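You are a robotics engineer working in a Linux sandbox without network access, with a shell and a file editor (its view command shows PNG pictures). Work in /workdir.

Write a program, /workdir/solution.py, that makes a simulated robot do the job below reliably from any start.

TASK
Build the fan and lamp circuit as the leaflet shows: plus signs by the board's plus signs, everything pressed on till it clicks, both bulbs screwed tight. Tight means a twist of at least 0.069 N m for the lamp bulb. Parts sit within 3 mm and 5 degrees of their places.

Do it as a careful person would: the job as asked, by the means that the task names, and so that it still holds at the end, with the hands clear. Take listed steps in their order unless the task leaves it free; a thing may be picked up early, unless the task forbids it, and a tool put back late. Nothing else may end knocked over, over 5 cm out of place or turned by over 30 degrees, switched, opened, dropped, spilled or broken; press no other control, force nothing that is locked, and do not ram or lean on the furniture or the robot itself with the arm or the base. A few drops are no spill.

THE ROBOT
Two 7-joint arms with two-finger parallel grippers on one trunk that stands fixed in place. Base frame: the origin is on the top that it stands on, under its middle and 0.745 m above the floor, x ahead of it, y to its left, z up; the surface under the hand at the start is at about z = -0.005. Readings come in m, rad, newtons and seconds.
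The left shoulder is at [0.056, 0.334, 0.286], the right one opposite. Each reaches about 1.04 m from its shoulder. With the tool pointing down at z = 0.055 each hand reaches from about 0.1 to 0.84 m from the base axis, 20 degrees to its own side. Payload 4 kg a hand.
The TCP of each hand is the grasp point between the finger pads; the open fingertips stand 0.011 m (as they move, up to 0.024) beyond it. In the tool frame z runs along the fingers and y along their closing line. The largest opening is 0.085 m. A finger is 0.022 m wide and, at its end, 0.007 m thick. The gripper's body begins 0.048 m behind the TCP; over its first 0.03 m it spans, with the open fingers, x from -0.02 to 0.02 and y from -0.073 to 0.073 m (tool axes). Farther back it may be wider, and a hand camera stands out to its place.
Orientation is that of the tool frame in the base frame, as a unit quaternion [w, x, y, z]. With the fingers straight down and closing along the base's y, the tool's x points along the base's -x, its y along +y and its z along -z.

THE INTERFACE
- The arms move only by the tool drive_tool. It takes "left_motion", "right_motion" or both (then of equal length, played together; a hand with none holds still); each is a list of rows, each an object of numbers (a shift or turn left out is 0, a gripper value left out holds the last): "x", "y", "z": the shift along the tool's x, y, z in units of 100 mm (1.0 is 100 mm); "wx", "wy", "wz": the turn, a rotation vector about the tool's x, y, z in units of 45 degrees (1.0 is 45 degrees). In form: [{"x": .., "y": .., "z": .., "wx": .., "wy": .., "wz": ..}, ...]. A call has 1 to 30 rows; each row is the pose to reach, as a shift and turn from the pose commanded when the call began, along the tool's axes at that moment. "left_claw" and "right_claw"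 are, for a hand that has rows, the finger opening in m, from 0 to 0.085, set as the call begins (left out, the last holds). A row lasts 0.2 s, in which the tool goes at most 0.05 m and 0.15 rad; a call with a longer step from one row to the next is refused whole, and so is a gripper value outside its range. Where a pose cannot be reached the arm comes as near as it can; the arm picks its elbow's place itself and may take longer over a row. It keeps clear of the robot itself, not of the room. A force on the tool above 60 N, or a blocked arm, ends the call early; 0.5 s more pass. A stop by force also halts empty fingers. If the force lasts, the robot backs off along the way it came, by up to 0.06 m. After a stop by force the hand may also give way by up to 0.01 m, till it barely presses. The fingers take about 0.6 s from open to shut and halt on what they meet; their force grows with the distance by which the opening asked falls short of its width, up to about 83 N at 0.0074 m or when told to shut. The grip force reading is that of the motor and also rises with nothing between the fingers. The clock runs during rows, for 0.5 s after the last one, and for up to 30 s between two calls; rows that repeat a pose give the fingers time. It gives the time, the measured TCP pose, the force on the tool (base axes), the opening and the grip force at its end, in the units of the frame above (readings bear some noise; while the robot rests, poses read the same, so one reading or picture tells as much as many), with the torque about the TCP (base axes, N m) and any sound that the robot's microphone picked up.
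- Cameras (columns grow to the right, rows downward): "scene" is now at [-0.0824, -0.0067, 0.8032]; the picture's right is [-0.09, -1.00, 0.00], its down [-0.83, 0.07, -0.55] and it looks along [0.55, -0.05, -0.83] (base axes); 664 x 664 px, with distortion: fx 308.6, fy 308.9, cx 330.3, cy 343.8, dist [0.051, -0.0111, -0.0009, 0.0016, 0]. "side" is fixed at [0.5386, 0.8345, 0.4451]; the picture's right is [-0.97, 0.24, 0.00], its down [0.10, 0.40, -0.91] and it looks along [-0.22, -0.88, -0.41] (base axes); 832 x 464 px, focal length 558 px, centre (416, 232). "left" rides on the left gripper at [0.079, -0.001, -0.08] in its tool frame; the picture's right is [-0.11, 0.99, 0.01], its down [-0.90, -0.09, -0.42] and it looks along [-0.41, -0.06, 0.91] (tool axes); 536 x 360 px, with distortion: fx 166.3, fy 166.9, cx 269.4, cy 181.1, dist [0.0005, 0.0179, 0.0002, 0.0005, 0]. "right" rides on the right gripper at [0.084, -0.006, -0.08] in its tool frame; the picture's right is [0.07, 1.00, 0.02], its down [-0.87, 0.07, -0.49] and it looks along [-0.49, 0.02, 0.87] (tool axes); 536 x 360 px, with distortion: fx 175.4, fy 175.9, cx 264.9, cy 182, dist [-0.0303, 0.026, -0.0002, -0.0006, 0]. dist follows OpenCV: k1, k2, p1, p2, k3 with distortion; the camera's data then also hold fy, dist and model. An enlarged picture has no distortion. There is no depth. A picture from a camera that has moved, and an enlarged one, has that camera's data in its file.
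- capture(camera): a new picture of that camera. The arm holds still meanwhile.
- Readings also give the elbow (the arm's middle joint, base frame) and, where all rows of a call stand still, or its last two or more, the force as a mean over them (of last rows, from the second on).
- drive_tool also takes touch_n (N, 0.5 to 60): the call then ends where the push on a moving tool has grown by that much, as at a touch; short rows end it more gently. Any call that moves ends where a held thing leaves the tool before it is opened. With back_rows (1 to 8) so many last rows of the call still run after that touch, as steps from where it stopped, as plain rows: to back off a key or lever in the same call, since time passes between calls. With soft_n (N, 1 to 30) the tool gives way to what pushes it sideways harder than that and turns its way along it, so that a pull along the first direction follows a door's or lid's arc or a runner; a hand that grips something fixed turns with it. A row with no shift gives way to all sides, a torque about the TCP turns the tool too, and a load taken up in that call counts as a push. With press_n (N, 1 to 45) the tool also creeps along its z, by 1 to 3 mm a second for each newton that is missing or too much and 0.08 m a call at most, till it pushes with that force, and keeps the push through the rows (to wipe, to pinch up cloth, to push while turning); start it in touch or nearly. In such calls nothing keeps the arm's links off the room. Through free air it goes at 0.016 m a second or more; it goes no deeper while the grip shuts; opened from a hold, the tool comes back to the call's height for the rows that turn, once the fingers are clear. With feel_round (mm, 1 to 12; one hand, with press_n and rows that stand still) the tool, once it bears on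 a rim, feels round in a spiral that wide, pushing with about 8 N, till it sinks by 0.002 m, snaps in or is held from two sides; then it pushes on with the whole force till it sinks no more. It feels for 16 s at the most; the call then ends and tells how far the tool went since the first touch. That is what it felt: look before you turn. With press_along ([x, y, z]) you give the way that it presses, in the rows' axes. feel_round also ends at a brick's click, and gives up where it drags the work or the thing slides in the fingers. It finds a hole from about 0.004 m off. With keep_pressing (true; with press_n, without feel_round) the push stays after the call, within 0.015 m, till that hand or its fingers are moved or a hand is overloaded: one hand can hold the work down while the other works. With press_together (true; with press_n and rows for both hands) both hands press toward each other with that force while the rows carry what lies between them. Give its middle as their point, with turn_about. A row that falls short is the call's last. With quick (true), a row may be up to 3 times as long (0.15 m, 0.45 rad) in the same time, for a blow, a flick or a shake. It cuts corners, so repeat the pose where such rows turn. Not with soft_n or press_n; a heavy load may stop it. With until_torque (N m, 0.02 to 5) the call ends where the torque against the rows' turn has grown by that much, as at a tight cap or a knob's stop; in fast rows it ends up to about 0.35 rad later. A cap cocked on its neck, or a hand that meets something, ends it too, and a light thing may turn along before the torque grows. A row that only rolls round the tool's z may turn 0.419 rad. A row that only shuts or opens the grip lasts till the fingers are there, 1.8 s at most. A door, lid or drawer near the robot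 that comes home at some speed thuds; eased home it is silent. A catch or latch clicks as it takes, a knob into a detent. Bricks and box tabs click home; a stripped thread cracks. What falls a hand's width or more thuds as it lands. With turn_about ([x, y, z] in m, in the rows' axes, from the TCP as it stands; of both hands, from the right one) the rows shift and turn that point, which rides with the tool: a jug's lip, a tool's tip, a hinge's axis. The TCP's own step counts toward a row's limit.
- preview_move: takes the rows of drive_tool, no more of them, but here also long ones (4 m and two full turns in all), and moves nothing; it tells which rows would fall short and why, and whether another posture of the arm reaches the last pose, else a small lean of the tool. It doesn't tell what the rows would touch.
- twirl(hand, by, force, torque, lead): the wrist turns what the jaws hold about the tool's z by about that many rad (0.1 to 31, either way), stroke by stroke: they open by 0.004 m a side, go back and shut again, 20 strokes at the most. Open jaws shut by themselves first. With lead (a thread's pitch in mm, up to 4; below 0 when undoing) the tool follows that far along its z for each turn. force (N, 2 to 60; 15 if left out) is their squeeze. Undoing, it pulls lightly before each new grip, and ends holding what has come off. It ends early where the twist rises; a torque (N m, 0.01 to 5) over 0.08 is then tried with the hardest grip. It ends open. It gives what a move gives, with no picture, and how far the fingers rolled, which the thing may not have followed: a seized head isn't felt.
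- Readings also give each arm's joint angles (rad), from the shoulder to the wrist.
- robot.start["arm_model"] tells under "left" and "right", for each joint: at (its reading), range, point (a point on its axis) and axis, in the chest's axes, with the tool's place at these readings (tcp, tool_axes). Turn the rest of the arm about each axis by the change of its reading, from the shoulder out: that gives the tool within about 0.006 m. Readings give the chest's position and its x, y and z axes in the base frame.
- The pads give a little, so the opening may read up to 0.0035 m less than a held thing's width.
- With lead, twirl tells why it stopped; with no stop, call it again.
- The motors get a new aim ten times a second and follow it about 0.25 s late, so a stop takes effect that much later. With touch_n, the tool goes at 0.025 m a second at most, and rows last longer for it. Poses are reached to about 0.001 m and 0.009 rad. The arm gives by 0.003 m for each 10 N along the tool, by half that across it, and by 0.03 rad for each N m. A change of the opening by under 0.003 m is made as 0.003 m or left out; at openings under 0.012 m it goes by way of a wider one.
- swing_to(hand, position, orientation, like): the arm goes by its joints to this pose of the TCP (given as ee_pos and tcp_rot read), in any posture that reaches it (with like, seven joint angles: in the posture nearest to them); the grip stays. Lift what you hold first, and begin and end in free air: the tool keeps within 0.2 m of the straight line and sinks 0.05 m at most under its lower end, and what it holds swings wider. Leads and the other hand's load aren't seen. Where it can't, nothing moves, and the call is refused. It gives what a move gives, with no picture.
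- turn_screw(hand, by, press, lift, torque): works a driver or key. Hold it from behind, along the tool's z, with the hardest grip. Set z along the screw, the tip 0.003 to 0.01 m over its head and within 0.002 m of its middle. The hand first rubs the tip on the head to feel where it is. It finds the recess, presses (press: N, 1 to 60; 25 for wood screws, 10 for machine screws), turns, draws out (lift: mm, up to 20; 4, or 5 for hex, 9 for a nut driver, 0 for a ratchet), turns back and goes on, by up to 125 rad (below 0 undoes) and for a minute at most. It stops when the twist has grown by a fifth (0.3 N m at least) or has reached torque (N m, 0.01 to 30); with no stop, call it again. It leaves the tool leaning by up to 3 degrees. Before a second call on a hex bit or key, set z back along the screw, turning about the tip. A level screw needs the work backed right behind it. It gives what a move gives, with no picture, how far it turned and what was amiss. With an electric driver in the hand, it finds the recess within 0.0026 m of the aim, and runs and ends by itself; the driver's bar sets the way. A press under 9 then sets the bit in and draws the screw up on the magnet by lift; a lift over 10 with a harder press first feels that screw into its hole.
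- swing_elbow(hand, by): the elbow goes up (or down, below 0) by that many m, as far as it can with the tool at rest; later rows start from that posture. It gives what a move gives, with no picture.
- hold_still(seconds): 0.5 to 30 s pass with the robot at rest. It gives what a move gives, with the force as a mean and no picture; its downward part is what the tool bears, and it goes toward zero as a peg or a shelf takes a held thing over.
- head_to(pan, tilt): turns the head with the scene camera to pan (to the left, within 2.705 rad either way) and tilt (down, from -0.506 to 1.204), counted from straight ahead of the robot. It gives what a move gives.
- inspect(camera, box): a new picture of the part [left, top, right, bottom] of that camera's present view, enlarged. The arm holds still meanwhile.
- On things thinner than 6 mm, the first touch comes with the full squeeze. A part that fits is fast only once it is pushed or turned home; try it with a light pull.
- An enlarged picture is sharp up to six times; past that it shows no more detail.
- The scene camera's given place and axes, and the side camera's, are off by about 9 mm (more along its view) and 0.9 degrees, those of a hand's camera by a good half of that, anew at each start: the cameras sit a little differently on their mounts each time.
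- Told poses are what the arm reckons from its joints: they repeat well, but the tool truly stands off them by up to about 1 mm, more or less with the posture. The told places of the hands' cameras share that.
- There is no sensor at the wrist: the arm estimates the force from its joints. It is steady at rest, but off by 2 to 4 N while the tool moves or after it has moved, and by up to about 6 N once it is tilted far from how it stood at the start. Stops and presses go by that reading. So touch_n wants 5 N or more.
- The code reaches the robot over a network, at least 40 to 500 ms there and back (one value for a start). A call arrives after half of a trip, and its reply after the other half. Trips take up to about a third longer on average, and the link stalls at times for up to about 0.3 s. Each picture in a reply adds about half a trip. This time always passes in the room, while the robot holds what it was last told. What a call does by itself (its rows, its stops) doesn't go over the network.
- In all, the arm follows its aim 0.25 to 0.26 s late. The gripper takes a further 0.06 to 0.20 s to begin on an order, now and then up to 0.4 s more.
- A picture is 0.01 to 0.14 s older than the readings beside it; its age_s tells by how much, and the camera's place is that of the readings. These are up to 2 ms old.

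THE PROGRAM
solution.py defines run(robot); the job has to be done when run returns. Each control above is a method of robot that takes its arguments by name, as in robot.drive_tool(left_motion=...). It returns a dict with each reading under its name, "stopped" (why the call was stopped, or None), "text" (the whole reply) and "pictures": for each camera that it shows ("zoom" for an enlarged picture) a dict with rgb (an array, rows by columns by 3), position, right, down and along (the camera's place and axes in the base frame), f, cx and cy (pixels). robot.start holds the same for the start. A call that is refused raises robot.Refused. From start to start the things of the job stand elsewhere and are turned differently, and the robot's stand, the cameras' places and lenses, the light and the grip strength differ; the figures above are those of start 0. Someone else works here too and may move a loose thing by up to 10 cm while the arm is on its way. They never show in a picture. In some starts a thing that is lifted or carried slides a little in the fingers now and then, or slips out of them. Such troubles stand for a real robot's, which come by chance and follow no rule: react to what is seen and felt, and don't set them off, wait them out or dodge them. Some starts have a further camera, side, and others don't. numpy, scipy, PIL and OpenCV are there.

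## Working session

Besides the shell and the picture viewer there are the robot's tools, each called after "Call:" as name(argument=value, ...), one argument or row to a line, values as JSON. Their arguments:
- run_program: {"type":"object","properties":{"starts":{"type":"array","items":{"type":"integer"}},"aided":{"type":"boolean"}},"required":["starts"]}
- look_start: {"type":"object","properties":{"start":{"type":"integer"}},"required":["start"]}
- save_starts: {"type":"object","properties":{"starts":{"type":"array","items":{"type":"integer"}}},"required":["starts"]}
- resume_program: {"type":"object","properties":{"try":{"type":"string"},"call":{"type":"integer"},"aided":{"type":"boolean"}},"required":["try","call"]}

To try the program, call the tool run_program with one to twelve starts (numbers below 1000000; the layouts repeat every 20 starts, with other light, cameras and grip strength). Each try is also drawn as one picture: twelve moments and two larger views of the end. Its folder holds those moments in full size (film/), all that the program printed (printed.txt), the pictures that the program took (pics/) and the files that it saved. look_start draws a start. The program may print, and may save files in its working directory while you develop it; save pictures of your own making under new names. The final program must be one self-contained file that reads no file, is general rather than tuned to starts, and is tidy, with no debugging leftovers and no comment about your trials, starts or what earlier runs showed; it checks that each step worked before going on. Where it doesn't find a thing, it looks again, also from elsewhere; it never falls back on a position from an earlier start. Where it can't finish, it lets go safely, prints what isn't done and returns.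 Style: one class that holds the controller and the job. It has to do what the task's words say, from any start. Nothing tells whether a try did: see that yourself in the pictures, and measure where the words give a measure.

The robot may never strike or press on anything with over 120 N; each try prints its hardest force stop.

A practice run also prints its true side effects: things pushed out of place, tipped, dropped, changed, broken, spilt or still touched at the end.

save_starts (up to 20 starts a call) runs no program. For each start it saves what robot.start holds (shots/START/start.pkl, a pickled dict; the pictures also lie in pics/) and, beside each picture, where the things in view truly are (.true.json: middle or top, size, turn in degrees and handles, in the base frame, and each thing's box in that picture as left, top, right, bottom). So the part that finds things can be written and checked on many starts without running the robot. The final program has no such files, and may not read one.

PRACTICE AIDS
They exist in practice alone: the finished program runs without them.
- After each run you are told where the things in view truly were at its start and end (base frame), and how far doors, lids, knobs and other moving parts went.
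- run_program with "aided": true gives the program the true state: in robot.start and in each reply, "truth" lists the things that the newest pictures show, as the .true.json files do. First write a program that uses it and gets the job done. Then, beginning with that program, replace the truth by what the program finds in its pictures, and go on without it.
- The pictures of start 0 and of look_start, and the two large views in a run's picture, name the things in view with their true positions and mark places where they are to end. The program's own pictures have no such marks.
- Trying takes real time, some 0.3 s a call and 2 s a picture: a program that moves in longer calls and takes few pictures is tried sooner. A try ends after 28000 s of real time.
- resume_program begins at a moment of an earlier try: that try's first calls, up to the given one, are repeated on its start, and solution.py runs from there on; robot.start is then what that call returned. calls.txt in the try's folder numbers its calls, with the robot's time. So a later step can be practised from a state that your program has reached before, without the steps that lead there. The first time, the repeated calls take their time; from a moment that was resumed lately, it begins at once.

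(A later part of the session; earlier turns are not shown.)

```bash
cd /workdir && cat src/e_match.py src/m_control.py
```

```text
# ---------------------------------------------------------------- finding parts in pictures

# Hue and its tolerance in degrees, and the least saturation.
HUES = {"red": (2, 13, 0.3), "orange": (26, 10, 0.35), "yellow": (50, 8, 0.25), "gold": (46, 14, 0.3),
        "green": (126, 18, 0.15), "teal": (184, 13, 0.15), "blue": (218, 13, 0.2), "navy": (226, 15, 0.15),
        "purple": (272, 18, 0.15), "pink": (340, 17, 0.17)}
# The range of log brightness, against the board's face in the same light.
GREYS = {"white": (-0.55, 2), "steel": (-1.5, 2), "black": (-5, -0.6)}
FACE_TINT = np.array([0.0, 0.0, -0.08], np.float32)  # the board's face against white, as log colour


def ramp(values, start, end):
    return np.clip((values - start) / (end - start), 0, 1)


def standing_out(view, colours, ground):
    """How surely each pixel is not of the ground's colour (0 to 1), and the light's strength there."""
    off, light = (colours - ground) @ CHROMA, (colours - ground).mean(2)
    plain = (norm(off, axis=2) < 0.1) & (view.hidden == 0)
    if plain.mean() > 0.02:
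        off -= np.median(off[plain][::7], axis=0)
        plain = (norm(off, axis=2) < 0.05) & (view.hidden == 0)
    level = np.median(light[plain][::7]) if plain.mean() > 0.02 else 0.0
    return np.max([ramp(norm(off, axis=2), 0.04, 0.1), ramp(light - level, 0.45, 0.65)], 0), light - level


def edge_field(view):
    """For each pixel the sharpness of an edge through it, times the cosine and sine of twice its angle."""
    colours = cv2.GaussianBlur(log_colours(view), (0, 0), 1)
    colours = np.dstack([colours.mean(2), 1.5 * colours @ CHROMA])
    across, down = (cv2.Sobel(colours, -1, *order, scale=1 / 8) for order in ((1, 0), (0, 1)))
    power = (across**2 + down**2).sum(2)
    scale = cv2.dilate(power, np.ones((5, 5))) + 8 * np.median(power[::3, ::3]) + 1e-4
    return np.dstack([(across**2 - down**2).sum(2), 2 * (across * down).sum(2)]) / scale[..., None]


def study(view, ground):
    """Prepares a picture for matching: how well each pixel suits each colour (-1 to 1), and its edges."""
    colours = cv2.GaussianBlur(log_colours(view), (0, 0), 1.3)
    strange, light = standing_out(view, colours, ground)
    light += (ground - view.palette.face).mean()
    hue, saturation, _ = cv2.split(cv2.cvtColor(np.exp(colours - view.palette.face + FACE_TINT), cv2.COLOR_RGB2HSV))

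    @lru_cache(None)
    def suits(colour):
        match = 0.7
        if colour in HUES:
            middle, tolerance, least = HUES[colour]
            off = np.abs((hue - middle + 180) % 360 - 180)
            match = ramp(off, tolerance + 12, tolerance - 3) * ramp(saturation, 0.7 * least, 1.3 * least)
        elif colour in GREYS:
            low, high = GREYS[colour]
            match = ramp(saturation, 0.35, 0.2) * ramp(np.minimum(light - low, high - light), -0.25, 0.1)
        return (strange * (0.6 + 1.4 * match) - 1).astype(np.float32)

    return Record(view=view, suits=suits, edges=edge_field(view))


def rate_poses(studied, shape, poses, blur):
    """How well a part fits a picture in poses close to one another: in colour, in its edges, and how much shows."""
    view, central = studied.view, poses[len(poses) // 2]
    drawn = sketch(shape, central, view, np.clip(2 * blur, 2 * MM, 3 * MM))
    edges = drawn.edges[::2 if blur > MM else 1]

    def read(image, points):
        pixels = project(view, carried(poses, points))
        shown = sample(view.hidden, pixels, 1) == 0
        return sample(image, pixels, 0), shown

    colour, count = np.zeros(len(poses)), np.zeros(len(poses))
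    for piece in np.unique(drawn.pieces):
        values, shown = read(studied.suits(shape.colours[piece]), drawn.surface[drawn.pieces == piece])
        colour, count = colour + (values * shown).sum(1), count + shown.sum(1)
    values, shown = read(studied.suits(shape.colours[0]), drawn.halo)
    colour -= (np.maximum(values, 0) * shown).sum(1)
    start, end = (project(view, apply(central, edges[:, 0] + length * edges[:, 1])) for length in (0, MM))
    angles = 2 * heading((end - start).T)
    spread = blur * view.f / (apply(inv(view.pose) @ central, shape.middle)[2])
    values, shown = read(cv2.GaussianBlur(studied.edges, (0, 0), spread) * np.hypot(1, spread), edges[:, 0])
    outline = -((values[..., 0] * np.cos(angles) + values[..., 1] * np.sin(angles)) * shown).sum(1)
    return colour / max(count.max(), 1), outline / max(shown.sum(1).max(), 1), count / len(drawn.surface)


def vary(pose, pivot, shifts, turns):
    """Poses on a grid round a pose; the grid's axes are given as (step vector, steps to each side)."""
    def grid(axes):
        counts = product(*[range(-count, count + 1) for _, count in axes])
        return np.array(list(counts)) @ np.reshape([step for step, _ in axes], (-1, 3))

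    offsets = grid(shifts)
    poses = np.repeat([shift(pivot) @ turn(twist) @ shift(-pivot) @ pose for twist in grid(turns)], len(offsets), 0)
    poses[:, :3, 3] += np.tile(offsets, (len(poses) // len(offsets), 1))
    return poses


def best_match(studied, shape, pose, axes, step, counts):
    """The best of the poses round one, shifted along two axes and turned about a third."""
    poses = vary(pose, apply(pose, shape.middle), [(step * axis, counts[0]) for axis in axes[:2]],
                 [(step / (0.7 * shape.radius) * axes[2], counts[1])])
    colour, outline, shown = rate_poses(studied, shape, poses, 0.6 * step)
    best = (colour + outline).argmax()
    return Record(shape=shape, pose=poses[best], colour=colour[best], outline=outline[best], shown=shown[best],
                  quality=(colour[best] + outline[best]) / 2)


def sharpen(studied, shape, pose, axes, steps=(1.5, 0.6, 0.2)):
    for step in steps:
        match = best_match(studied, shape, pose, axes, step * MM, (2, 2))
        pose = match.pose
    return match


def quality_of(match):
    return match.quality


def find_on_table(studied, shape, spot, unusual=False):
    """The best pose of a part whose middle lies near a spot on the table."""
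    rough = [best_match(studied, shape, shift(spot) @ pose, (X, Y, Z), 3 * MM, (4, 0))
             for pose in rest_poses(shape, unusual)]
    rough.sort(key=lambda match: 3 * match.colour + match.outline)
    match = max((sharpen(studied, shape, match.pose, (X, Y, Z), (1.5, 0.6)) for match in rough[-3:]), key=quality_of)
    return sharpen(studied, shape, match.pose, (X, Y, Z), (0.5, 0.2))


# ---------------------------------------------------------------- the controller and the job


class CircuitBuilder:
    """Moves the arms, looks, and builds the circuit. A step that fails raises RuntimeError."""

    def __init__(self, robot):
        self.robot, self.state = robot, robot.start
        self.arms = {hand: make_arm(robot.start["arm_model"][hand], robot.start["chest position"])
                     for hand in HANDS}
        self.lenses = {hand: robot.capture(camera=hand)["pictures"][hand] for hand in HANDS}
        self.told_mounts = {hand: inv(self.tool(hand)) @ camera_pose(self.lenses[hand]) for hand in HANDS}
        self.mounts = dict(self.told_mounts)
        self.room = Record(table=0.0, walls=[], leaflet=None, clutter=None)
        self.board = None
        self.palettes = {hand: None for hand in HANDS}
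        self.parts = []
        self.held = {hand: None for hand in HANDS}
        self.aims = {hand: self.tool(hand) for hand in HANDS}
        self.random = np.random.default_rng(0)

    # ------------------------------------------------------------ readings

    def call(self, control, **arguments):
        """Runs a control that moves the robot, and keeps its readings."""
        try:
            self.state = getattr(self.robot, control)(**arguments)
        except self.robot.Refused as refusal:
            raise RuntimeError(f"{control} was refused: {refusal}") from None
        return self.state

    def tool(self, hand):
        rotation = Rotation.from_quat(np.roll(self.state[f"{hand}_tcp_rot"], -1))
        return pose_of(rotation.as_matrix(), self.state[f"{hand}_ee_pos"])

    def angles(self, hand):
        return np.array(self.state[f"{hand}_joint angles"])

    def opening(self, hand):
        return self.state[f"{hand}_grip_width"]

    def force(self, hand):
        return np.array(self.state[f"{hand}_wrist_force"])

    # ------------------------------------------------------------ clearances

    def hand_balls(self, hand, opening=None):
        """The gripper in its tool frame; as it is now, with its load, unless an opening is given."""
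        balls = gripper_balls(self.opening(hand) if opening is None else opening, self.mounts[hand][:3, 3])
        if opening is None and self.held[hand]:
            balls = np.vstack([balls, self.held[hand].balls])
        return balls

    def arm_balls(self, hand, angles):
        """Arm and gripper in the base frame, for one or several postures."""
        places, _, tools = forward(self.arms[hand], angles)
        balls = self.hand_balls(hand)
        points = np.concatenate([arm_points(places, tools), carried(tools, balls)], 1)
        return np.c_[points.reshape(-1, 3), np.tile(np.r_[ARM_RADII, balls[:, 3]], len(tools))]

    def trunk_balls(self):
        return np.vstack([MAST] + [arm.column for arm in self.arms.values()])

    def hand_gap(self, hand, tools, opening=None):
        """The gripper's clearance from the room and the trunk at tool poses."""
        balls = self.hand_balls(hand, opening)
        points = carried(tools, balls)
        return (np.minimum(room_gap(self.room, points), ball_gap(points, self.trunk_balls())) - balls[:, 3]).min(1)

    def arm_gap(self, hand, angles):
        """The arm's clearance from the room, the trunk and its own hand in postures."""
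        places, _, tools = forward(self.arms[hand], angles)
        points = arm_points(places, tools)
        gaps = np.minimum(room_gap(self.room, points), points[..., 2] - self.room.table - 0.03)
        gaps = np.minimum(gaps, ball_gap(points, np.vstack([MAST, self.arms[OTHER[hand]].column])))
        gaps[:, -4:] = np.minimum(gaps[:, -4:], ball_gap(points[:, -4:], self.arms[hand].column))
        return (gaps - ARM_RADII).min(1)

    def travel_gap(self, hand, angles, other=None):
        """Clearance of arm and hand from everything, the things on the table and other balls too."""
        balls = self.hand_balls(hand)
        tools = forward(self.arms[hand], angles)[2]
        height = (carried(tools, balls)[..., 2] - balls[:, 3]).min(1) - self.room.table - LOW_THINGS
        gaps = np.min([self.arm_gap(hand, angles), self.hand_gap(hand, tools), height], 0)
        if other is not None:
            own = self.arm_balls(hand, angles)
            gaps = np.minimum(gaps, (ball_gap(own[:, :3], other) - own[:, 3]).reshape(len(tools), -1).min(1) - 0.015)
        return gaps

    def best_posture(self, hand, tools, near):
        """The cost and the joint angles of the best way to pass through tool poses; else None."""
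        arm = self.arms[hand]
        chain = [postures(arm, tools[0])]
        if not len(chain[0]) or not in_reach(arm, np.array(tools)).all():
            return None
        cost = 0.25 * (np.abs(chain[0] - near) * JOINT_WEIGHTS).sum(1)
        for tool in tools[1:]:
            angles, missed = converge(arm, chain[-1], tool, 4)
            cost += np.where(missed < MM, np.abs(angles - chain[-1]).max(1) ** 2, np.inf)
            chain.append(angles)
        for angles in chain:
            gap, play = self.arm_gap(hand, angles), limit_room(arm, angles).min(1)
            cost += np.where((gap > 0.015) & (play > 0.03), 0, np.inf)
            cost += 4 * shortfall(gap, 0.08) + 2 * shortfall(play, 0.3) + shortfall(np.abs(angles[:, 5]), 0.25)
        best = cost.argmin()
        return (cost[best], [angles[best] for angles in chain]) if np.isfinite(cost[best]) else None

    # ------------------------------------------------------------ moving

    def find_path(self, hand, goal, other):
        """Postures that lead to a goal on clear, straight lines in joint space; else None."""
        arm, start = self.arms[hand], self.angles(hand)
        end_gaps = self.travel_gap(hand, [start, goal], other)

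        def clear(angles):
            margin = np.min([gap - 3 * MM + 0.03 * np.abs(angles - end).max(1)
                             for gap, end in zip(end_gaps, (start, goal))], 0)
            return self.travel_gap(hand, angles, other) >= np.minimum(margin, min(0.025, end_gaps.max() - 3 * MM))

        if clear(joint_line(start, goal)).all():
            return [start, goal]
        raised = [converge(arm, end, shift(rise * Z) @ forward(arm, end)[2][0], 4)[0]
                  for end in (start, goal) for rise in (0.06, 0.15)]
        spread = np.linspace(0.15, 0.9, 150)[:, None] * self.random.normal(size=(150, 7))
        nodes = np.vstack([*raised, start + self.random.random((150, 1)) * (goal - start) + spread])
        nodes = np.clip(nodes, arm.limits[:, 0] + 0.1, arm.limits[:, 1] - 0.1)
        tools = forward(arm, nodes)[2]
        nodes = np.vstack([start, goal, nodes[clear(nodes) & in_reach(arm, tools) & (tools[:, 2, 2] < 0)][:45]])
        queue, parents = [(0.0, 0.0, 0, 0)], {}
        while queue and 1 not in parents:
            _, length, node, parent = heapq.heappop(queue)
            if node in parents or not clear(joint_line(nodes[parent], nodes[node])).all():
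                continue
            parents[node] = parent
            lengths = length + 0.3 + norm((nodes - nodes[node]) * JOINT_WEIGHTS, axis=1)
            for step, rest in enumerate(norm((nodes - goal) * JOINT_WEIGHTS, axis=1)):
                heapq.heappush(queue, (lengths[step] + 1.5 * rest, lengths[step], step, node))
        if 1 not in parents:
            return None
        path = [1]
        while path[0]:
            path.insert(0, parents[path[0]])
        return list(nodes[path])

    def swing_tool(self, hand, tool, like):
        quaternion = np.roll(Rotation.from_matrix(tool[:3, :3]).as_quat(), 1)
        reply = self.call("swing_to", hand=hand, position=tool[:3, 3].tolist(), orientation=quaternion.tolist(),
                          like=like.tolist())
        self.aims[hand] = self.tool(hand) if reply["stopped"] else tool
        if reply["stopped"]:
            raise RuntimeError(reply["stopped"])

    def swing(self, hand, goal):
        """Follows a straight line in joint space, in pieces that keep the tool near a straight line."""
        line = joint_line(self.angles(hand), goal)
        tools = forward(self.arms[hand], line)[2]
        done = 0
        while done < len(line) - 1:
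            done = max(end for end in range(done + 1, len(line)) if nearly_straight(tools[done:end + 1, :3, 3]))
            self.swing_tool(hand, tools[done], line[done])

    def travel(self, hand, goal, later=()):
        """Takes an arm to a posture; the other arm first makes way for this and for later postures."""
        idle = OTHER[hand]
        path = self.find_path(hand, goal, None)
        if path is None:
            raise RuntimeError("there is no clear path")
        swept = self.arm_balls(hand, np.vstack([joint_line(*ends, 0.25) for ends in zip(path, path[1:])] + [*later]))
        other = self.arm_balls(idle, self.angles(idle))
        if (ball_gap(other[:, :3], swept) - other[:, 3]).min() < 0.07:
            self.make_way(idle, swept)
            path = self.find_path(hand, goal, self.arm_balls(idle, self.angles(idle)))
            if path is None:
                raise RuntimeError("the other arm is in the way")
        for angles in path[1:]:
            self.swing(hand, angles)

    def make_way(self, hand, swept):
        """Parks an arm well away from some balls."""
        arm, options = self.arms[hand], []
        outward = np.sign(arm.shoulder[1])
        for bearing, (distance, height) in product(np.arange(-45, 91, 15) * DEG * outward, PARKING):
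            tool = shift(arm.shoulder * [1, 1, 0]) @ turn(bearing * Z) @ shift([distance, 0, height]) @ DOWN
            for roll in (0, -outward * np.pi / 2):
                rolled = turn_about(tool, roll * Z)
                found = self.best_posture(hand, [rolled], self.angles(hand))
                if found and self.hand_gap(hand, rolled[None])[0] > 0.03:
                    balls = self.arm_balls(hand, found[1][0])
                    apart = (ball_gap(balls[:, :3], swept) - balls[:, 3]).min()
                    options.append((found[0] + 20 * shortfall(apart, 0.2), found[1][0]))
        other = self.arm_balls(OTHER[hand], self.angles(OTHER[hand]))
        for _, goal in sorted(options, key=first)[:5]:
            path = self.find_path(hand, goal, other)
            if path:
                for angles in path[1:]:
                    self.swing(hand, angles)
                return

    def drive(self, hand, step, stride=0.03, rest=0, opening=None, **options):
        """Moves the tool straight by a pose given in its own frame, then rests for some rows."""
        way, twist = step[:3, 3], rotation_vector(step)
        count = int(np.clip(np.ceil(max(norm(way) / stride, norm(twist) / 0.12)), 1, 30 - rest))
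        shares = np.minimum(np.arange(1, count + rest + 1) / count, 1)
        rows = shares[:, None] * np.r_[way / 0.1, twist / (45 * DEG)]
        options[f"{hand}_motion"] = [dict(zip(("x", "y", "z", "wx", "wy", "wz"), row)) for row in rows.tolist()]
        if opening is not None:
            options[f"{hand}_claw"] = float(np.clip(opening, 0, WIDEST))
        reply = self.call("drive_tool", **options)
        self.aims[hand] = self.tool(hand) if reply["stopped"] or "press_n" in options else self.aims[hand] @ step
        return reply

    def reach(self, hand, target, **options):
        """Moves the tool straight to a pose through free air."""
        reply = self.drive(hand, inv(self.aims[hand]) @ target, **options)
        if reply["stopped"]:
            raise RuntimeError(reply["stopped"])

    def slide(self, hand, way, **options):
        """Shifts the tool along base axes."""
        return self.drive(hand, shift(way @ self.tool(hand)[:3, :3]), **options)

    def set_fingers(self, hand, opening):
        return self.drive(hand, np.eye(4), opening=opening)

    # ------------------------------------------------------------ looking

    def picture(self, hand, box):
        """An undistorted picture of part of a hand camera's view, with the robot masked out."""
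        shot = self.robot.inspect(camera=hand, box=[int(round(edge)) for edge in box])["pictures"]["zoom"]
        tool = camera_pose(shot) @ inv(self.told_mounts[hand])
        view = Record(hand=hand, tool=tool, pose=tool @ self.mounts[hand], rgb=np.asarray(shot["rgb"]), f=shot["f"],
                      centre=np.array([shot["cx"], shot["cy"]]), hidden=np.zeros(shot["rgb"].shape[:2], np.uint8),
                      palette=self.palettes[hand])
        arms = [self.arm_balls(side, self.angles(side)) for side in HANDS]
        balls = np.vstack([self.trunk_balls(), *arms])
        paint_balls(view.hidden, view, balls[norm(balls[:, :3] - view.pose[:3, 3], axis=1) > 1.3 * balls[:, 3]])
        return view

    def look(self, hand, points):
        """The closest picture that shows some base-frame points."""
        lens = self.lenses[hand]
        size = np.array(lens["rgb"].shape[1::-1])
        local = apply(inv(self.tool(hand) @ self.mounts[hand]), points)
        flat = np.clip(local[:, :2] / np.maximum(local[:, 2:], MM), -2, 2)
        square = (flat**2).sum(1, keepdims=True)
        near, far = lens.get("dist", (0, 0))[:2]
        pixels = flat * (1 + near * square + far * square**2) * lens["f"] + [lens["cx"], lens["cy"]]
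        pixels = np.clip(pixels, 0, size)
        half = size / 2 * np.clip((np.ptp(pixels, axis=0) / size).max(), 1 / 6, 1)
        middle = np.clip((pixels.min(0) + pixels.max(0)) / 2, half, size - half)
        return self.picture(hand, [*(middle - half), *(middle + half)])

    def look_wide(self, hand):
        return self.picture(hand, [0, 0, *self.lenses[hand]["rgb"].shape[1::-1]])

    def aim(self, hands, eyes, target, side=(0, 0, 0)):
        """Points a camera at a target from one of some places, earlier ones first; gives its hand.

        The camera is to stand out from the gripper toward the given side, if that can be done.
        """
        options = []
        for hand, (rank, eye) in product(hands, enumerate(eyes)):
            way = unit(target - eye)
            facing = shift(eye) @ turn(unit(np.cross(way, Z)) * np.arccos(-way[2])) @ DOWN
            tools = np.array([facing @ turn(roll * Z) @ turn(-ABOVE_FINGERS * X) @ inv(self.mounts[hand])
                              for roll in np.arange(0, 360, 30) * DEG])
            for tool in tools[self.hand_gap(hand, tools) > 0.03]:
                found = self.best_posture(hand, [tool], self.angles(hand))
                if found and self.travel_gap(hand, found[1])[0] > 0.015:
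                    options.append((found[0] + 0.3 * rank + 2 * tool[2, 2] - 3 * tool[:3, 0] @ side, hand, found[1][0]))
        for _, hand, angles in sorted(options, key=first)[:3]:
            if self.find_path(hand, angles, None):
                self.travel(hand, angles)
                return hand
        return None

    def go_home(self, hand, roll=0.0):
        """Raises a hand over its side of the table, with the elbow above the shoulder."""
        arm = self.arms[hand]
        tool = shift([0.31, 0.6 * arm.shoulder[1], 0.37]) @ turn(-np.sign(arm.shoulder[1]) * roll * Z) @ DOWN
        angles = postures(arm, tool)
        off = norm((forward(arm, angles)[0][:, 3] - arm.shoulder)[:, :2], axis=1)
        self.travel(hand, angles[(30 * off + (np.abs(angles - self.angles(hand)) * JOINT_WEIGHTS).sum(1)).argmin()])
```

```bash
cd /workdir && cat src/n_survey.py src/z_dev.py xm.py lib.py x3.py
```

```text
    # ------------------------------------------------------------ getting to know the room

    def map_room(self, views):
        """Reads the colours, the table's height, the walls and the leaflet from some pictures."""
        for hand in HANDS:
            self.palettes[hand] = read_palette([view for view in views if view.hand == hand], self.board)
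        for view in views:
            view.pose, view.palette = view.tool @ self.mounts[view.hand], self.palettes[view.hand]
        self.room.table = self.board.pose[2, 3] - BOARD_THICKNESS * self.board.scale
        self.room.walls = find_walls(views, self.board, self.room.table)
        self.room.leaflet = find_leaflet(views, self.board, self.room.table)

    def find_board(self):
        """Looks round from above for the board; gives the pictures."""
        views, best = [self.look_wide(hand) for hand in HANDS], 0.3
        for roll, hand in product((0, 90 * DEG, 180 * DEG), HANDS):
            self.go_home(hand, roll)
            views.append(self.look_wide(hand))
            if best < 0.45:
                quality, board = spot_board(views[-1])
                fit = quality > best and fit_board(
                    self.look(hand, board_corners(board, 0.02)), board, np.array([15, 6, 3]) * MM, (0, 1, 2, 5))
                if fit:
                    best, self.board = quality, Record(pose=fit.pose, scale=board.scale)
        if self.board is None:
            raise RuntimeError("the board is nowhere to be seen")
        return views

    def calibrate_cameras(self):
        """Views the board from several sides with each camera, to find it and the cameras' true mounts."""
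        sightings, views = [], []
        for hand, (offset, ahead, side) in product(HANDS, CALIBRATION_VIEWS):
            mirror = [np.sign(self.arms[hand].shoulder[1]), 1, 1]
            eye, target = apply(self.board.pose, np.multiply([offset, ahead * X], mirror))
            home = np.r_[0.35, self.arms[hand].shoulder[1] / 2, eye[2] + 0.05]
            if not self.aim([hand], np.linspace(eye, home, 6), target, self.board.pose[:3, :3] @ (side * mirror)):
                continue
            view = self.look(hand, board_corners(self.board, -0.01))
            views.append(self.look_wide(hand))
            fit = fit_board(view, self.board, np.array([18, 8, 4, 2.5, 1.2]) * MM)
            if fit:
                points = fit.points[::5]
                seen = unit(apply(inv(view.pose) @ fit.pose, points * self.board.scale))
                sightings.append(Record(hand=hand, tool=view.tool, points=points, rays=seen))
        self.board, self.mounts = calibrate(sightings, self.board, self.told_mounts)
        self.sightings = sightings
        return views


# ==== development hooks
import pickle as _pickle, time as _time, traceback as _tb
_T0 = _time.time()
def log(*a):
    with open('log.txt', 'a') as f:
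        with np.printoptions(precision=4, suppress=True, linewidth=250):
            print(*a, file=f)
class _Spy:
    def __init__(s, robot):
        s._r = robot; s.start = robot.start; s.Refused = robot.Refused; s.n = 0; s.real = 0
    def __getattr__(s, name):
        def f(**k):
            s.n += 1
            h = k.get('hand') or ('left' if 'left_motion' in k else 'right')
            t = _time.time()
            try:
                r = getattr(s._r, name)(**k)
            except s.Refused as e:
                log(f'#{s.n} {name} {h} REFUSED {e}'); raise
            s.real += _time.time() - t
            if 'truth' in r: s.truth = r['truth']
            if 'clock' in r:
                skip = ('left_', 'right_', 'chest', 'head', 'clock', 'left joints', 'right joints', 'stops so', 'stopped')
                extra = ' / '.join(l for l in r['text'].split('\n') if not l.startswith(skip))
                arg = {a.replace(h + '_', ''): (round(v, 4) if isinstance(v, float) else v) for a, v in k.items() if a not in ('hand', 'like', 'position', 'orientation', 'press_along') and 'motion' not in a}
                if name == 'drive_tool':
                    m = k[h + '_motion']; arg['d'] = [round(m[-1].get(c, 0) * 100, 1) for c in 'xyz']; arg['n'] = len(m)
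                if 'like' in k:
                    arg['dq'] = round(float(np.abs(np.array(k['like']) - r[h + '_joint angles']).max()), 3)
                a = ' '.join(f'{x}={y}' for x, y in arg.items())
                log(f"  #{s.n} t={r['clock']} {name[:5]} {h[0].upper()} {a} p={r[h+'_ee_pos']} F={r[h+'_wrist_force']} w={r[h+'_grip_width']} g={r[h+'_gripper_force']}".replace(', ', ',') + (f" STOP {r['stopped'].split(';')[0].replace('the force on the tool changed by as much as was asked','touch')}" if r['stopped'] else '') + (' | ' + extra if extra else ''))
            return r
        return f
_picture = CircuitBuilder.picture
def _saving_picture(self, hand, box):
    v = _picture(self, hand, box)
    v.n = self.robot.n
    d = dict(vars(v), rgb=cv2.imencode('.png', v.rgb, [cv2.IMWRITE_PNG_COMPRESSION, 1])[1], hidden=cv2.imencode('.png', v.hidden)[1], truth=self.robot.__dict__.get('truth'), opening=self.opening(hand))
    _pickle.dump(d, open(f'v{v.n:04d}.pkl', 'wb'))
    log(f'  #{v.n} picture {hand} f={v.f}')
    return v
CircuitBuilder.picture = _saving_picture

def save_state(c, name=None):
    d = {k: v for k, v in vars(c).items() if k not in ('robot', 'state')}
    d['_n'] = c.robot.n
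    _pickle.dump(d, open(name or f's{c.robot.n:04d}.pkl', 'wb'))
def load_state(robot, path):
    c = CircuitBuilder.__new__(CircuitBuilder)
    vars(c).update(_pickle.load(open(path, 'rb')))
    c.robot = _Spy(robot); c.robot.n = c._n; c.state = robot.start
    if 'aims' not in vars(c): c.aims = {h: c.tool(h) for h in HANDS}
    return c
def resume(robot,path):
    c=load_state(robot,path);c.room.clutter=np.ones((2,2,2),np.float32);return c
def above(c,h,T,up=0.08,flip=True):
    o=[]
    for t in ([T,T@turn(np.pi*Z)] if flip else [T]):
        f=c.best_posture(h,[shift(up*Z)@t,t],c.angles(h))
        if f and c.hand_gap(h,t[None],0.04)[0]>0.005:o.append((f[0],t,f[1]))
    _,t,q=min(o,key=first);c.travel(h,q[0],q[1:]);return t
def down_at(p,yaw): return shift(p)@turn(yaw*Z)@DOWN
def snap(c,h,r=0.04): return c.look(h,apply(c.tool(h),[[x,y,0.02] for x in(-r,r) for y in(-r,r)]))

def near(c,p,name=''): return min([t for t in c.robot.truth if name in t['name']],key=lambda t:norm(np.subtract(t['centre'][:2],p[:2])))
def settle(c,h,T,ups=(0.02,0),**k):
    for u in ups: c.reach(h,T@shift(-u*Z),**k)
    log('err',(inv(T)@c.tool(h))[:3,3]/MM,rotation_vector(inv(T)@c.tool(h))/DEG)
def pick(c,h,name,p,w,tipz,dyaw=0):
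    for _ in range(2):
        c.look_wide(h);t=near(c,p,name);p=t['centre']
        T=above(c,h,down_at([p[0],p[1],tipz+fingertip(w)],(t['yaw']+dyaw)*DEG))
    settle(c,h,T,opening=w+0.016);snap(c,h)
    c.set_fingers(h,0);snap(c,h);c.reach(h,shift(0.08*Z)@T);snap(c,h);return T
def slot(c,name): return c.board.pose@slot_frame(name,c.board.scale)
def rel(c,h,T): return (inv(T)@c.tool(h))[:3,3]/MM
import glob as _g
_s=''.join(open(_f).read() for _f in sorted(_g.glob('/workdir/src/[a-y]_*.py')));open('/workdir/tmp/all.py','w').write(_s);exec(compile(_s,'/workdir/tmp/all.py','exec'))
import dv, pickle, json, glob, time
from mont import mont
def as_view(p,**k):
    rgb=p['rgb']
    if 'dist' in p:
        K=np.array([[p['f'],0,p['cx']],[0,p['fy'],p['cy']],[0,0,1]]);K2=K.copy();K2[1,1]=p['f']
        rgb=cv2.undistort(rgb,K,np.array(p['dist'],float),None,K2)
    return Record(rgb=rgb,pose=dv.campose(p),f=p['f'],centre=np.array([p['cx'],p['cy']]),hidden=np.zeros(rgb.shape[:2],np.uint8),**k)
def truth(s):
    T={}
    for ss in (s%20,s%20+20):
        for f in glob.glob(f'/workdir/shots/{ss}/pics/*.true.json'):
            for t in json.load(open(f))['things']:
                if not any(u['name']==t['name'] and norm(np.subtract(u['centre'],t['centre']))<0.015 for u in T.values()): T[len(T)]=t
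    return list(T.values())
def load_view(f):
    d=pickle.load(open(f,'rb'));d['rgb']=cv2.imdecode(d['rgb'],-1);d['hidden']=cv2.imdecode(d['hidden'],-1);return Record(**d)
def views_of(d): return [load_view(f) for f in sorted(glob.glob(d+'/v[0-9]*.pkl'))]
def bgr(v,g=0.7): return dv.gam(v.rgb[...,::-1],g).copy()
def last_run(s): return sorted(glob.glob(f'/workdir/runs/*_start{s}'))[-1]
def state_of(d,i=0): return Record(**pickle.load(open(sorted(glob.glob(d+'/s[0-9]*.pkl'))[i],'rb')))
def vw(d,n): return load_view(f'{d}/v{n:04d}.pkl')
def kind_of(s,t):
    if 'lamp' not in t['name']: return t['name'].replace(' block','')
    o=[u for u in truth(s) if u['name']==t['name']]
    i=int(np.argmin([norm(np.subtract(u['centre'][:2],t['centre'][:2])) for u in o]))
    return ('red','green')[i]+(' lamp' if 'block' in t['name'] else ' bulb')
def crop(v,p,size=0.085,n=160,ms=(),g=0.8):
    u=project(v,p);k=v.f/((p-v.pose[:3,3])@v.pose[:3,2])*size/n
    im=cv2.warpAffine(bgr(v,g),np.array([[k,0,u[0]-n/2*k],[0,k,u[1]-n/2*k]]),(n,n),flags=cv2.WARP_INVERSE_MAP|cv2.INTER_CUBIC)
    for m in ms:
        for q in (project(v,apply(m.pose,sketch(m.shape,m.pose,v,2*MM).edges[:,0]))-u)/k+n/2:
            x,y=np.round(q).astype(int)
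            if 0<=x<n and 0<=y<n: im[y,x]=(255,255,0)
    return im
def zooms(s):
    d=sorted(glob.glob(f'/workdir/runs/012_start{s}'))[-1];c=state_of(d,-1);W=[i[1] for i in c.index if i[0]=='wide']
    V=[vw(d,n) for n in W[:20]]+[vw(d,n-1) for n in W[8:20]]
    pal={h:read_palette([v for v in V if v.hand==h],c.board) for h in HANDS};c.palettes=pal
    for i in c.index:
        if i[0]=='zoom':
            v=vw(d,i[1]);v.pose=v.tool@c.mounts[v.hand];v.palette=pal[v.hand];p=np.array(i[2]['centre'])
            if sample(v.hidden,project(v,p+np.array([[[0,0,0],[.02,0,0],[-.02,0,0],[0,.02,0],[0,-.02,0]]])),1).any():continue
            yield c,v,kind_of(s,i[2]),i[2]
def run(robot):
    c=CircuitBuilder(_Spy(robot))
    views=c.find_board();log('board',c.board.pose[:3,3],c.board.scale)
    c.map_room(views)
    views+=c.calibrate_cameras();log('board',c.board.pose[:3,3],c.board.scale,len(c.sightings))
    c.map_room(views)
    for h in HANDS: log(h,(c.mounts[h]-c.told_mounts[h])[:3,3]/MM,rotation_vector(inv(c.told_mounts[h])@c.mounts[h])/DEG)
    c.index=[('wide',v.n) for v in views];b=c.board
    for x,y in ((-.32,.13),(-.3,-.15),(0,-.2),(.3,-.15),(.32,.13)):
        t=apply(b.pose,[x,y,-0.013])
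        try:
            h=c.aim(HANDS,np.linspace(t+.36*Z,[.33,t[1]*.7,.42],5),t)
        except RuntimeError as e:
            log('FAIL',e);continue
        if not h: log('no station',x,y);continue
        v=c.look_wide(h);c.index.append(('wide',v.n));TT=c.robot.truth
        for l,u in product((0,246),(0,130)): c.index.append(('tile',c.picture(h,[l,u,l+290,u+194]).n))
        for q in TT:
            p=np.array(q['centre'])
            if norm((p-v.pose[:3,3])[:2])<.27 and q['name']!='leaflet':
                c.index.append(('zoom',c.look(h,p+np.array([[i,j,0] for i,j in((1,0),(-1,0),(0,1),(0,-1))])*.065).n,q))
    h=c.aim(HANDS,[apply(b.pose,[x,y,0.34]) for y in(-0.03,0.05) for x in (0,-0.1,0.1,-0.2)],apply(b.pose,[0,0.23,0.12]),-b.pose[:3,1])
    if h:
        for a,e in((-.24,.01),(-.01,.24)):
          for yz in (((.14,0),(.23,.14)),((.21,.11),(.3,.25))): c.index.append(('leaflet',c.look(h,apply(b.pose,[[x,y,z] for x in(a,e) for y,z in yz])).n))
    c.call('hold_still',seconds=0.5)
    save_state(c)
    log('real',_time.time()-_T0,c.robot.real)
```

View /workdir/start0/pics/000_side.png

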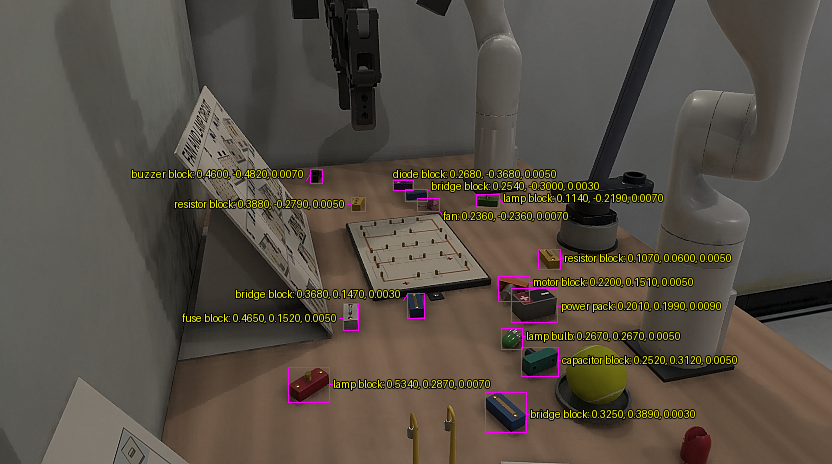

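```bash
cd /workdir && cat t9.py | head -60; cat fake.py; cat mont.py; cat dv.py; ls runs; ls runs/012_start101 | head -20; du -sh runs; df -h /workdir | tail -1
```

```text
from lib import *
D=pickle.load(open('tmp/fits.pkl','rb'))
def blk(p,*x): return [("any",cuboid(-p['L']/2,p['L']/2,p['W'],0,p['H'])),*x]+[("gold",lathe((p['rr'],p['H']),(p['rr'],p['H']+.5),x=s*p['rx'])) for s in(-1,1)]
B=dict(L=48,W=22,H=16,rr=3.3,rx=18)
def fanp(p):
    o=((p['x0'],p['h0']),(p['x1'],p['h1']),(p['x2'],p['h2']),(p['x3'],p['h3']))
    c=[[x,y,p['z']+r+p['pitch']/10*y] for x,h in o for y in(-h,h) for r in(0,1)]
    return [("pink",lathe((p['r'],0),(p['r'],p['a']),(p['r2'],p['b'])))]+[("pink",apply(turn(k*120*DEG*Z),c)) for k in range(3)]
M={'bridge':(dict(B,sw=5),lambda p:blk(p,("gold",cuboid(-15,15,p['sw'],p['H'],p['H']+.4)))),
'red lamp':(dict(B,r=4.5,h=25),lambda p:blk(p,("gold",lathe((p['r'],p['H']),(p['r'],p['h']))))),
'fuse':(dict(l=10.5,r=2.6,z=18.7),lambda p:blk(B,("any",barrel(-p['l'],p['l'],p['r'],p['z'])))),
'resistor':(dict(l=8,r=3.3,z=19),lambda p:blk(B,("any",barrel(-p['l'],p['l'],p['r'],p['z'])))),
'diode':(dict(a=-7,b=6,r=3,z=19,c=7,d=17,w=18,e=10.5,f=13.5,u=12),lambda p:blk(B,("any",barrel(p['a'],p['b'],p['r'],p['z'])),("red",cuboid(p['c'],p['d'],p['w'],16,16.2)),("red",cuboid(p['e'],p['f'],p['u'],16,16.4)))),
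'buzzer':(dict(r=10,h=26),lambda p:blk(B,("gold",lathe((p['r'],16),(p['r'],p['h']))))),
'capacitor':(dict(r=6.7,h=32),lambda p:blk(B,("gold",lathe((p['r'],16),(p['r'],p['h']))))),
'motor':(dict(r=10,h=42,s=1.7,t=52),lambda p:blk(B,("gold",lathe((p['r'],16),(p['r'],p['h']))),("gold",lathe((p['s'],p['h']),(p['s'],p['t']))))),
'red bulb':(dict(R=11,h=10,r0=9.8,r1=9.8,r2=9,r3=6.8,t=29.6),lambda p:[("red",lathe((p['r0'],p['h']),(p['r1'],17),(p['r2'],22),(p['r3'],26.7),(3,p['t']))),("steel",lathe((p['R'],0),(p['R'],p['h'])))]),
'fan':(dict(x0=6,h0=3.2,x1=21,h1=7,x2=27,h2=6.4,x3=31,h3=2.5,z=5,pitch=3.5,r=7.3,a=21,r2=5,b=25),fanp),
'power pack':(dict(L=30,W=34,H=30,a=28,b=10,w=30,pc=19,pl=6,pw=3.4,m0=-26,m1=-13),lambda p:[("any",cuboid(-p['L'],p['L'],p['W'],0,p['H']))]+[("any",cuboid(a,b,w,p['H'],p['H']+t)) for a,b,w,t in((-p['a'],p['b'],p['w'],.2),(p['b'],p['a'],p['w'],.2),(p['pc']-p['pl'],p['pc']+p['pl'],p['pw'],.4),(p['pc']-p['pw']/2,p['pc']+p['pw']/2,2*p['pl'],.4),(p['m0'],p['m1'],p['pw'],.4))])}
def sc(r,sh,poses):
    v=r.v;c=poses[len(poses)//2];e=sketch(sh,c,v,20*MM).edges
    a,b=(project(v,apply(c,e[:,0]+l*e[:,1])) for l in(0,MM));an=2*heading((b-a).T)
    val=sample(r.E,project(v,carried(poses,e[:,0])),0);return -(val[...,0]*np.cos(an)+val[...,1]*np.sin(an)).mean(1)
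import sys
for k in list(M)[int(sys.argv[1])::2]:
    p,f=M[k];R=[r for r in D[k]+(D[k.replace('red','green')] if 'red' in k else []) if r.q[1]>0.3][:24]
    for r in R:
        r.E=cv2.GaussianBlur(edge_field(r.v),(0,0),.6);eye=r.v.pose[:3,3];r.pose=pose_of(r.pose[:3,:3],eye+(r.pose[:3,3]-eye)*MM/r.scale)
    def shp(p): PIECES['t']=f(p);shape_of.cache_clear();return shape_of('t',MM)
    def tot(p): sh=shp(p);return np.mean([sc(r,sh,r.pose[None])[0] for r in R])
    q0=tot(p)
    for st in (1,.5,.5,.25,.25,.12):
        for n in p:
            p=max([dict(p,**{n:p[n]+d*st}) for d in(0,-1,1)],key=tot)
        sh=shp(p)
        for r in R:
            P=vary(r.pose,apply(r.pose,sh.middle),[(.15*MM*X,2),(.15*MM*Y,2)],[(.3*MM/sh.radius*Z,2)]);r.pose=P[sc(r,sh,P).argmax()]
    print(k,'%.2f->%.2f'%(q0,tot(p)),' '.join(f'{a}={b:.1f}' for a,b in p.items()),flush=True)
# kinematic stand-in for the robot (no pictures): catches planning errors offline
from lib import *
class Fake:
    class Refused(Exception): pass
    def __init__(s,n):
        s.start=pickle.load(open(f'/workdir/shots/{n}/start.pkl','rb'));s.s=dict(s.start)
        s.arms={h:make_arm(s.start['arm_model'][h],s.start['chest position']) for h in HANDS};s.t=0;s.n=0
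    def capture(s,camera): return s.start
    def set(s,h,q):
        s.t+=np.abs(q-s.s[h+'_joint angles']).max()/0.33+1;s.n+=1
        T=forward(s.arms[h],q)[2][0];s.s=dict(s.s,stopped=None,text='')
        s.s[h+'_joint angles']=list(q);s.s[h+'_ee_pos']=list(T[:3,3]);s.s[h+'_tcp_rot']=list(np.roll(Rotation.from_matrix(T[:3,:3]).as_quat(),1));return s.s
    def swing_to(s,hand,position,orientation,like): return s.set(hand,np.array(like))
if __name__=='__main__':
    for n in range(40):
        c=CircuitBuilder(Fake(n))
        try:
            for roll,h in product((0,90*DEG,180*DEG),HANDS): c.go_home(h,roll)
            print(n,round(c.robot.t),c.robot.n,end=' | ')
        except RuntimeError as e: print(n,e)
#!/usr/bin/env python3
import sys, cv2, numpy as np
def mont(imgs, cols, scale=1.0, labels=None):
    ims=[cv2.resize(i,None,fx=scale,fy=scale,interpolation=cv2.INTER_AREA if scale<1 else cv2.INTER_CUBIC) if scale!=1 else i.copy() for i in imgs]
    h=max(i.shape[0] for i in ims); w=max(i.shape[1] for i in ims)
    rows=(len(ims)+cols-1)//cols
    out=np.zeros((rows*h,cols*w,3),np.uint8)
    for k,i in enumerate(ims):
        if i.ndim==2: i=cv2.cvtColor(i,cv2.COLOR_GRAY2BGR)
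        i=np.ascontiguousarray(i)
        if labels: cv2.putText(i,str(labels[k]),(3,13),0,0.45,(0,255,255),1)
        out[k//cols*h:k//cols*h+i.shape[0],k%cols*w:k%cols*w+i.shape[1]]=i
    return out
if __name__=='__main__':
    out,cols,scale=sys.argv[1],int(sys.argv[2]),float(sys.argv[3])
    fs=sys.argv[4:]
    cv2.imwrite(out,mont([cv2.imread(f) for f in fs],cols,scale,['/'.join(f.split('/')[-3::2])[-28:-4] for f in fs]))
import pickle,cv2,glob,numpy as np
from mont import mont
from xlib import rv,rz,pose,inv,DOWN
np.set_printoptions(precision=4,suppress=True,linewidth=200)
def load(f): return pickle.load(open(f,'rb'))
def campose(p): return pose(np.c_[p['right'],p['down'],p['along']],p['position'])
def proj(p,P,C=None):
    C=campose(p) if C is None else C
    v=(P-C[:3,3])@C[:3,:3]
    x=v[...,0]/v[...,2];y=v[...,1]/v[...,2]
    if 'dist' in p:
        k1,k2,p1,p2,_=p['dist'];r=x*x+y*y;g=1+k1*r+k2*r*r
        x,y=x*g+2*p1*x*y+p2*(r+2*x*x),y*g+p1*(r+2*y*y)+2*p2*x*y
    return np.where(v[...,2:]>0,np.stack([x*p['f']+p['cx'],y*p.get('fy',p['f'])+p['cy']],-1),-1e4)
def gam(im,g=0.7): return (255*(im/255.)**g).astype(np.uint8)
def rect(p,O,U,V,ur,vr,res,C=None,grid=None,g=0.7):
    u=np.arange(ur[0],ur[1],res);v=np.arange(vr[0],vr[1],res)
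    P=np.asarray(O)+u[None,:,None]*np.asarray(U)+v[:,None,None]*np.asarray(V)
    m=proj(p,P,C).astype(np.float32)
    im=gam(cv2.remap(p['rgb'][...,::-1].copy(),m[...,0],m[...,1],cv2.INTER_CUBIC),g)
    if grid:
        o=im.copy()
        for k in range(int(np.ceil(ur[0]/grid)),int(ur[1]/grid)+1):
            x=int(round((k*grid-ur[0])/res));cv2.line(o,(x,0),(x,im.shape[0]),(0,255,255),1)
            if k%2==0:cv2.putText(im,f'{k*grid*1000:.0f}',(x+1,im.shape[0]-4),0,0.35,(0,255,255))
        for k in range(int(np.ceil(vr[0]/grid)),int(vr[1]/grid)+1):
            x=int(round((k*grid-vr[0])/res));cv2.line(o,(0,x),(im.shape[1],x),(0,255,255),1)
            if k%2==0:cv2.putText(im,f'{k*grid*1000:.0f}',(1,x-2),0,0.35,(0,255,255))
        im=cv2.addWeighted(im,.8,o,.2,0)
    return im
002_start0
004_start0
005_start0
006_start15
006_start17
006_start41
006_start43
007_start0
007_start15
007_start17
008_start0
008_start17
009_start0
010_start0
011_start0
012_start101
012_start102
012_start103
012_start104
012_start105
012_start106
012_start107
012_start108
012_start109
012_start110
012_start111
012_start112
calls.txt
film
film.png
log.txt
pics
printed.txt
s0123.pkl
s9999.pkl
solution.py
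v0003.pkl
v0004.pkl
v0006.pkl
v0007.pkl
v0010.pkl
v0012.pkl
v0014.pkl
v0016.pkl
v0018.pkl
v0020.pkl
v0021.pkl
829M	runs
/dev/vda        252G  2.5G   79G   4% /
```

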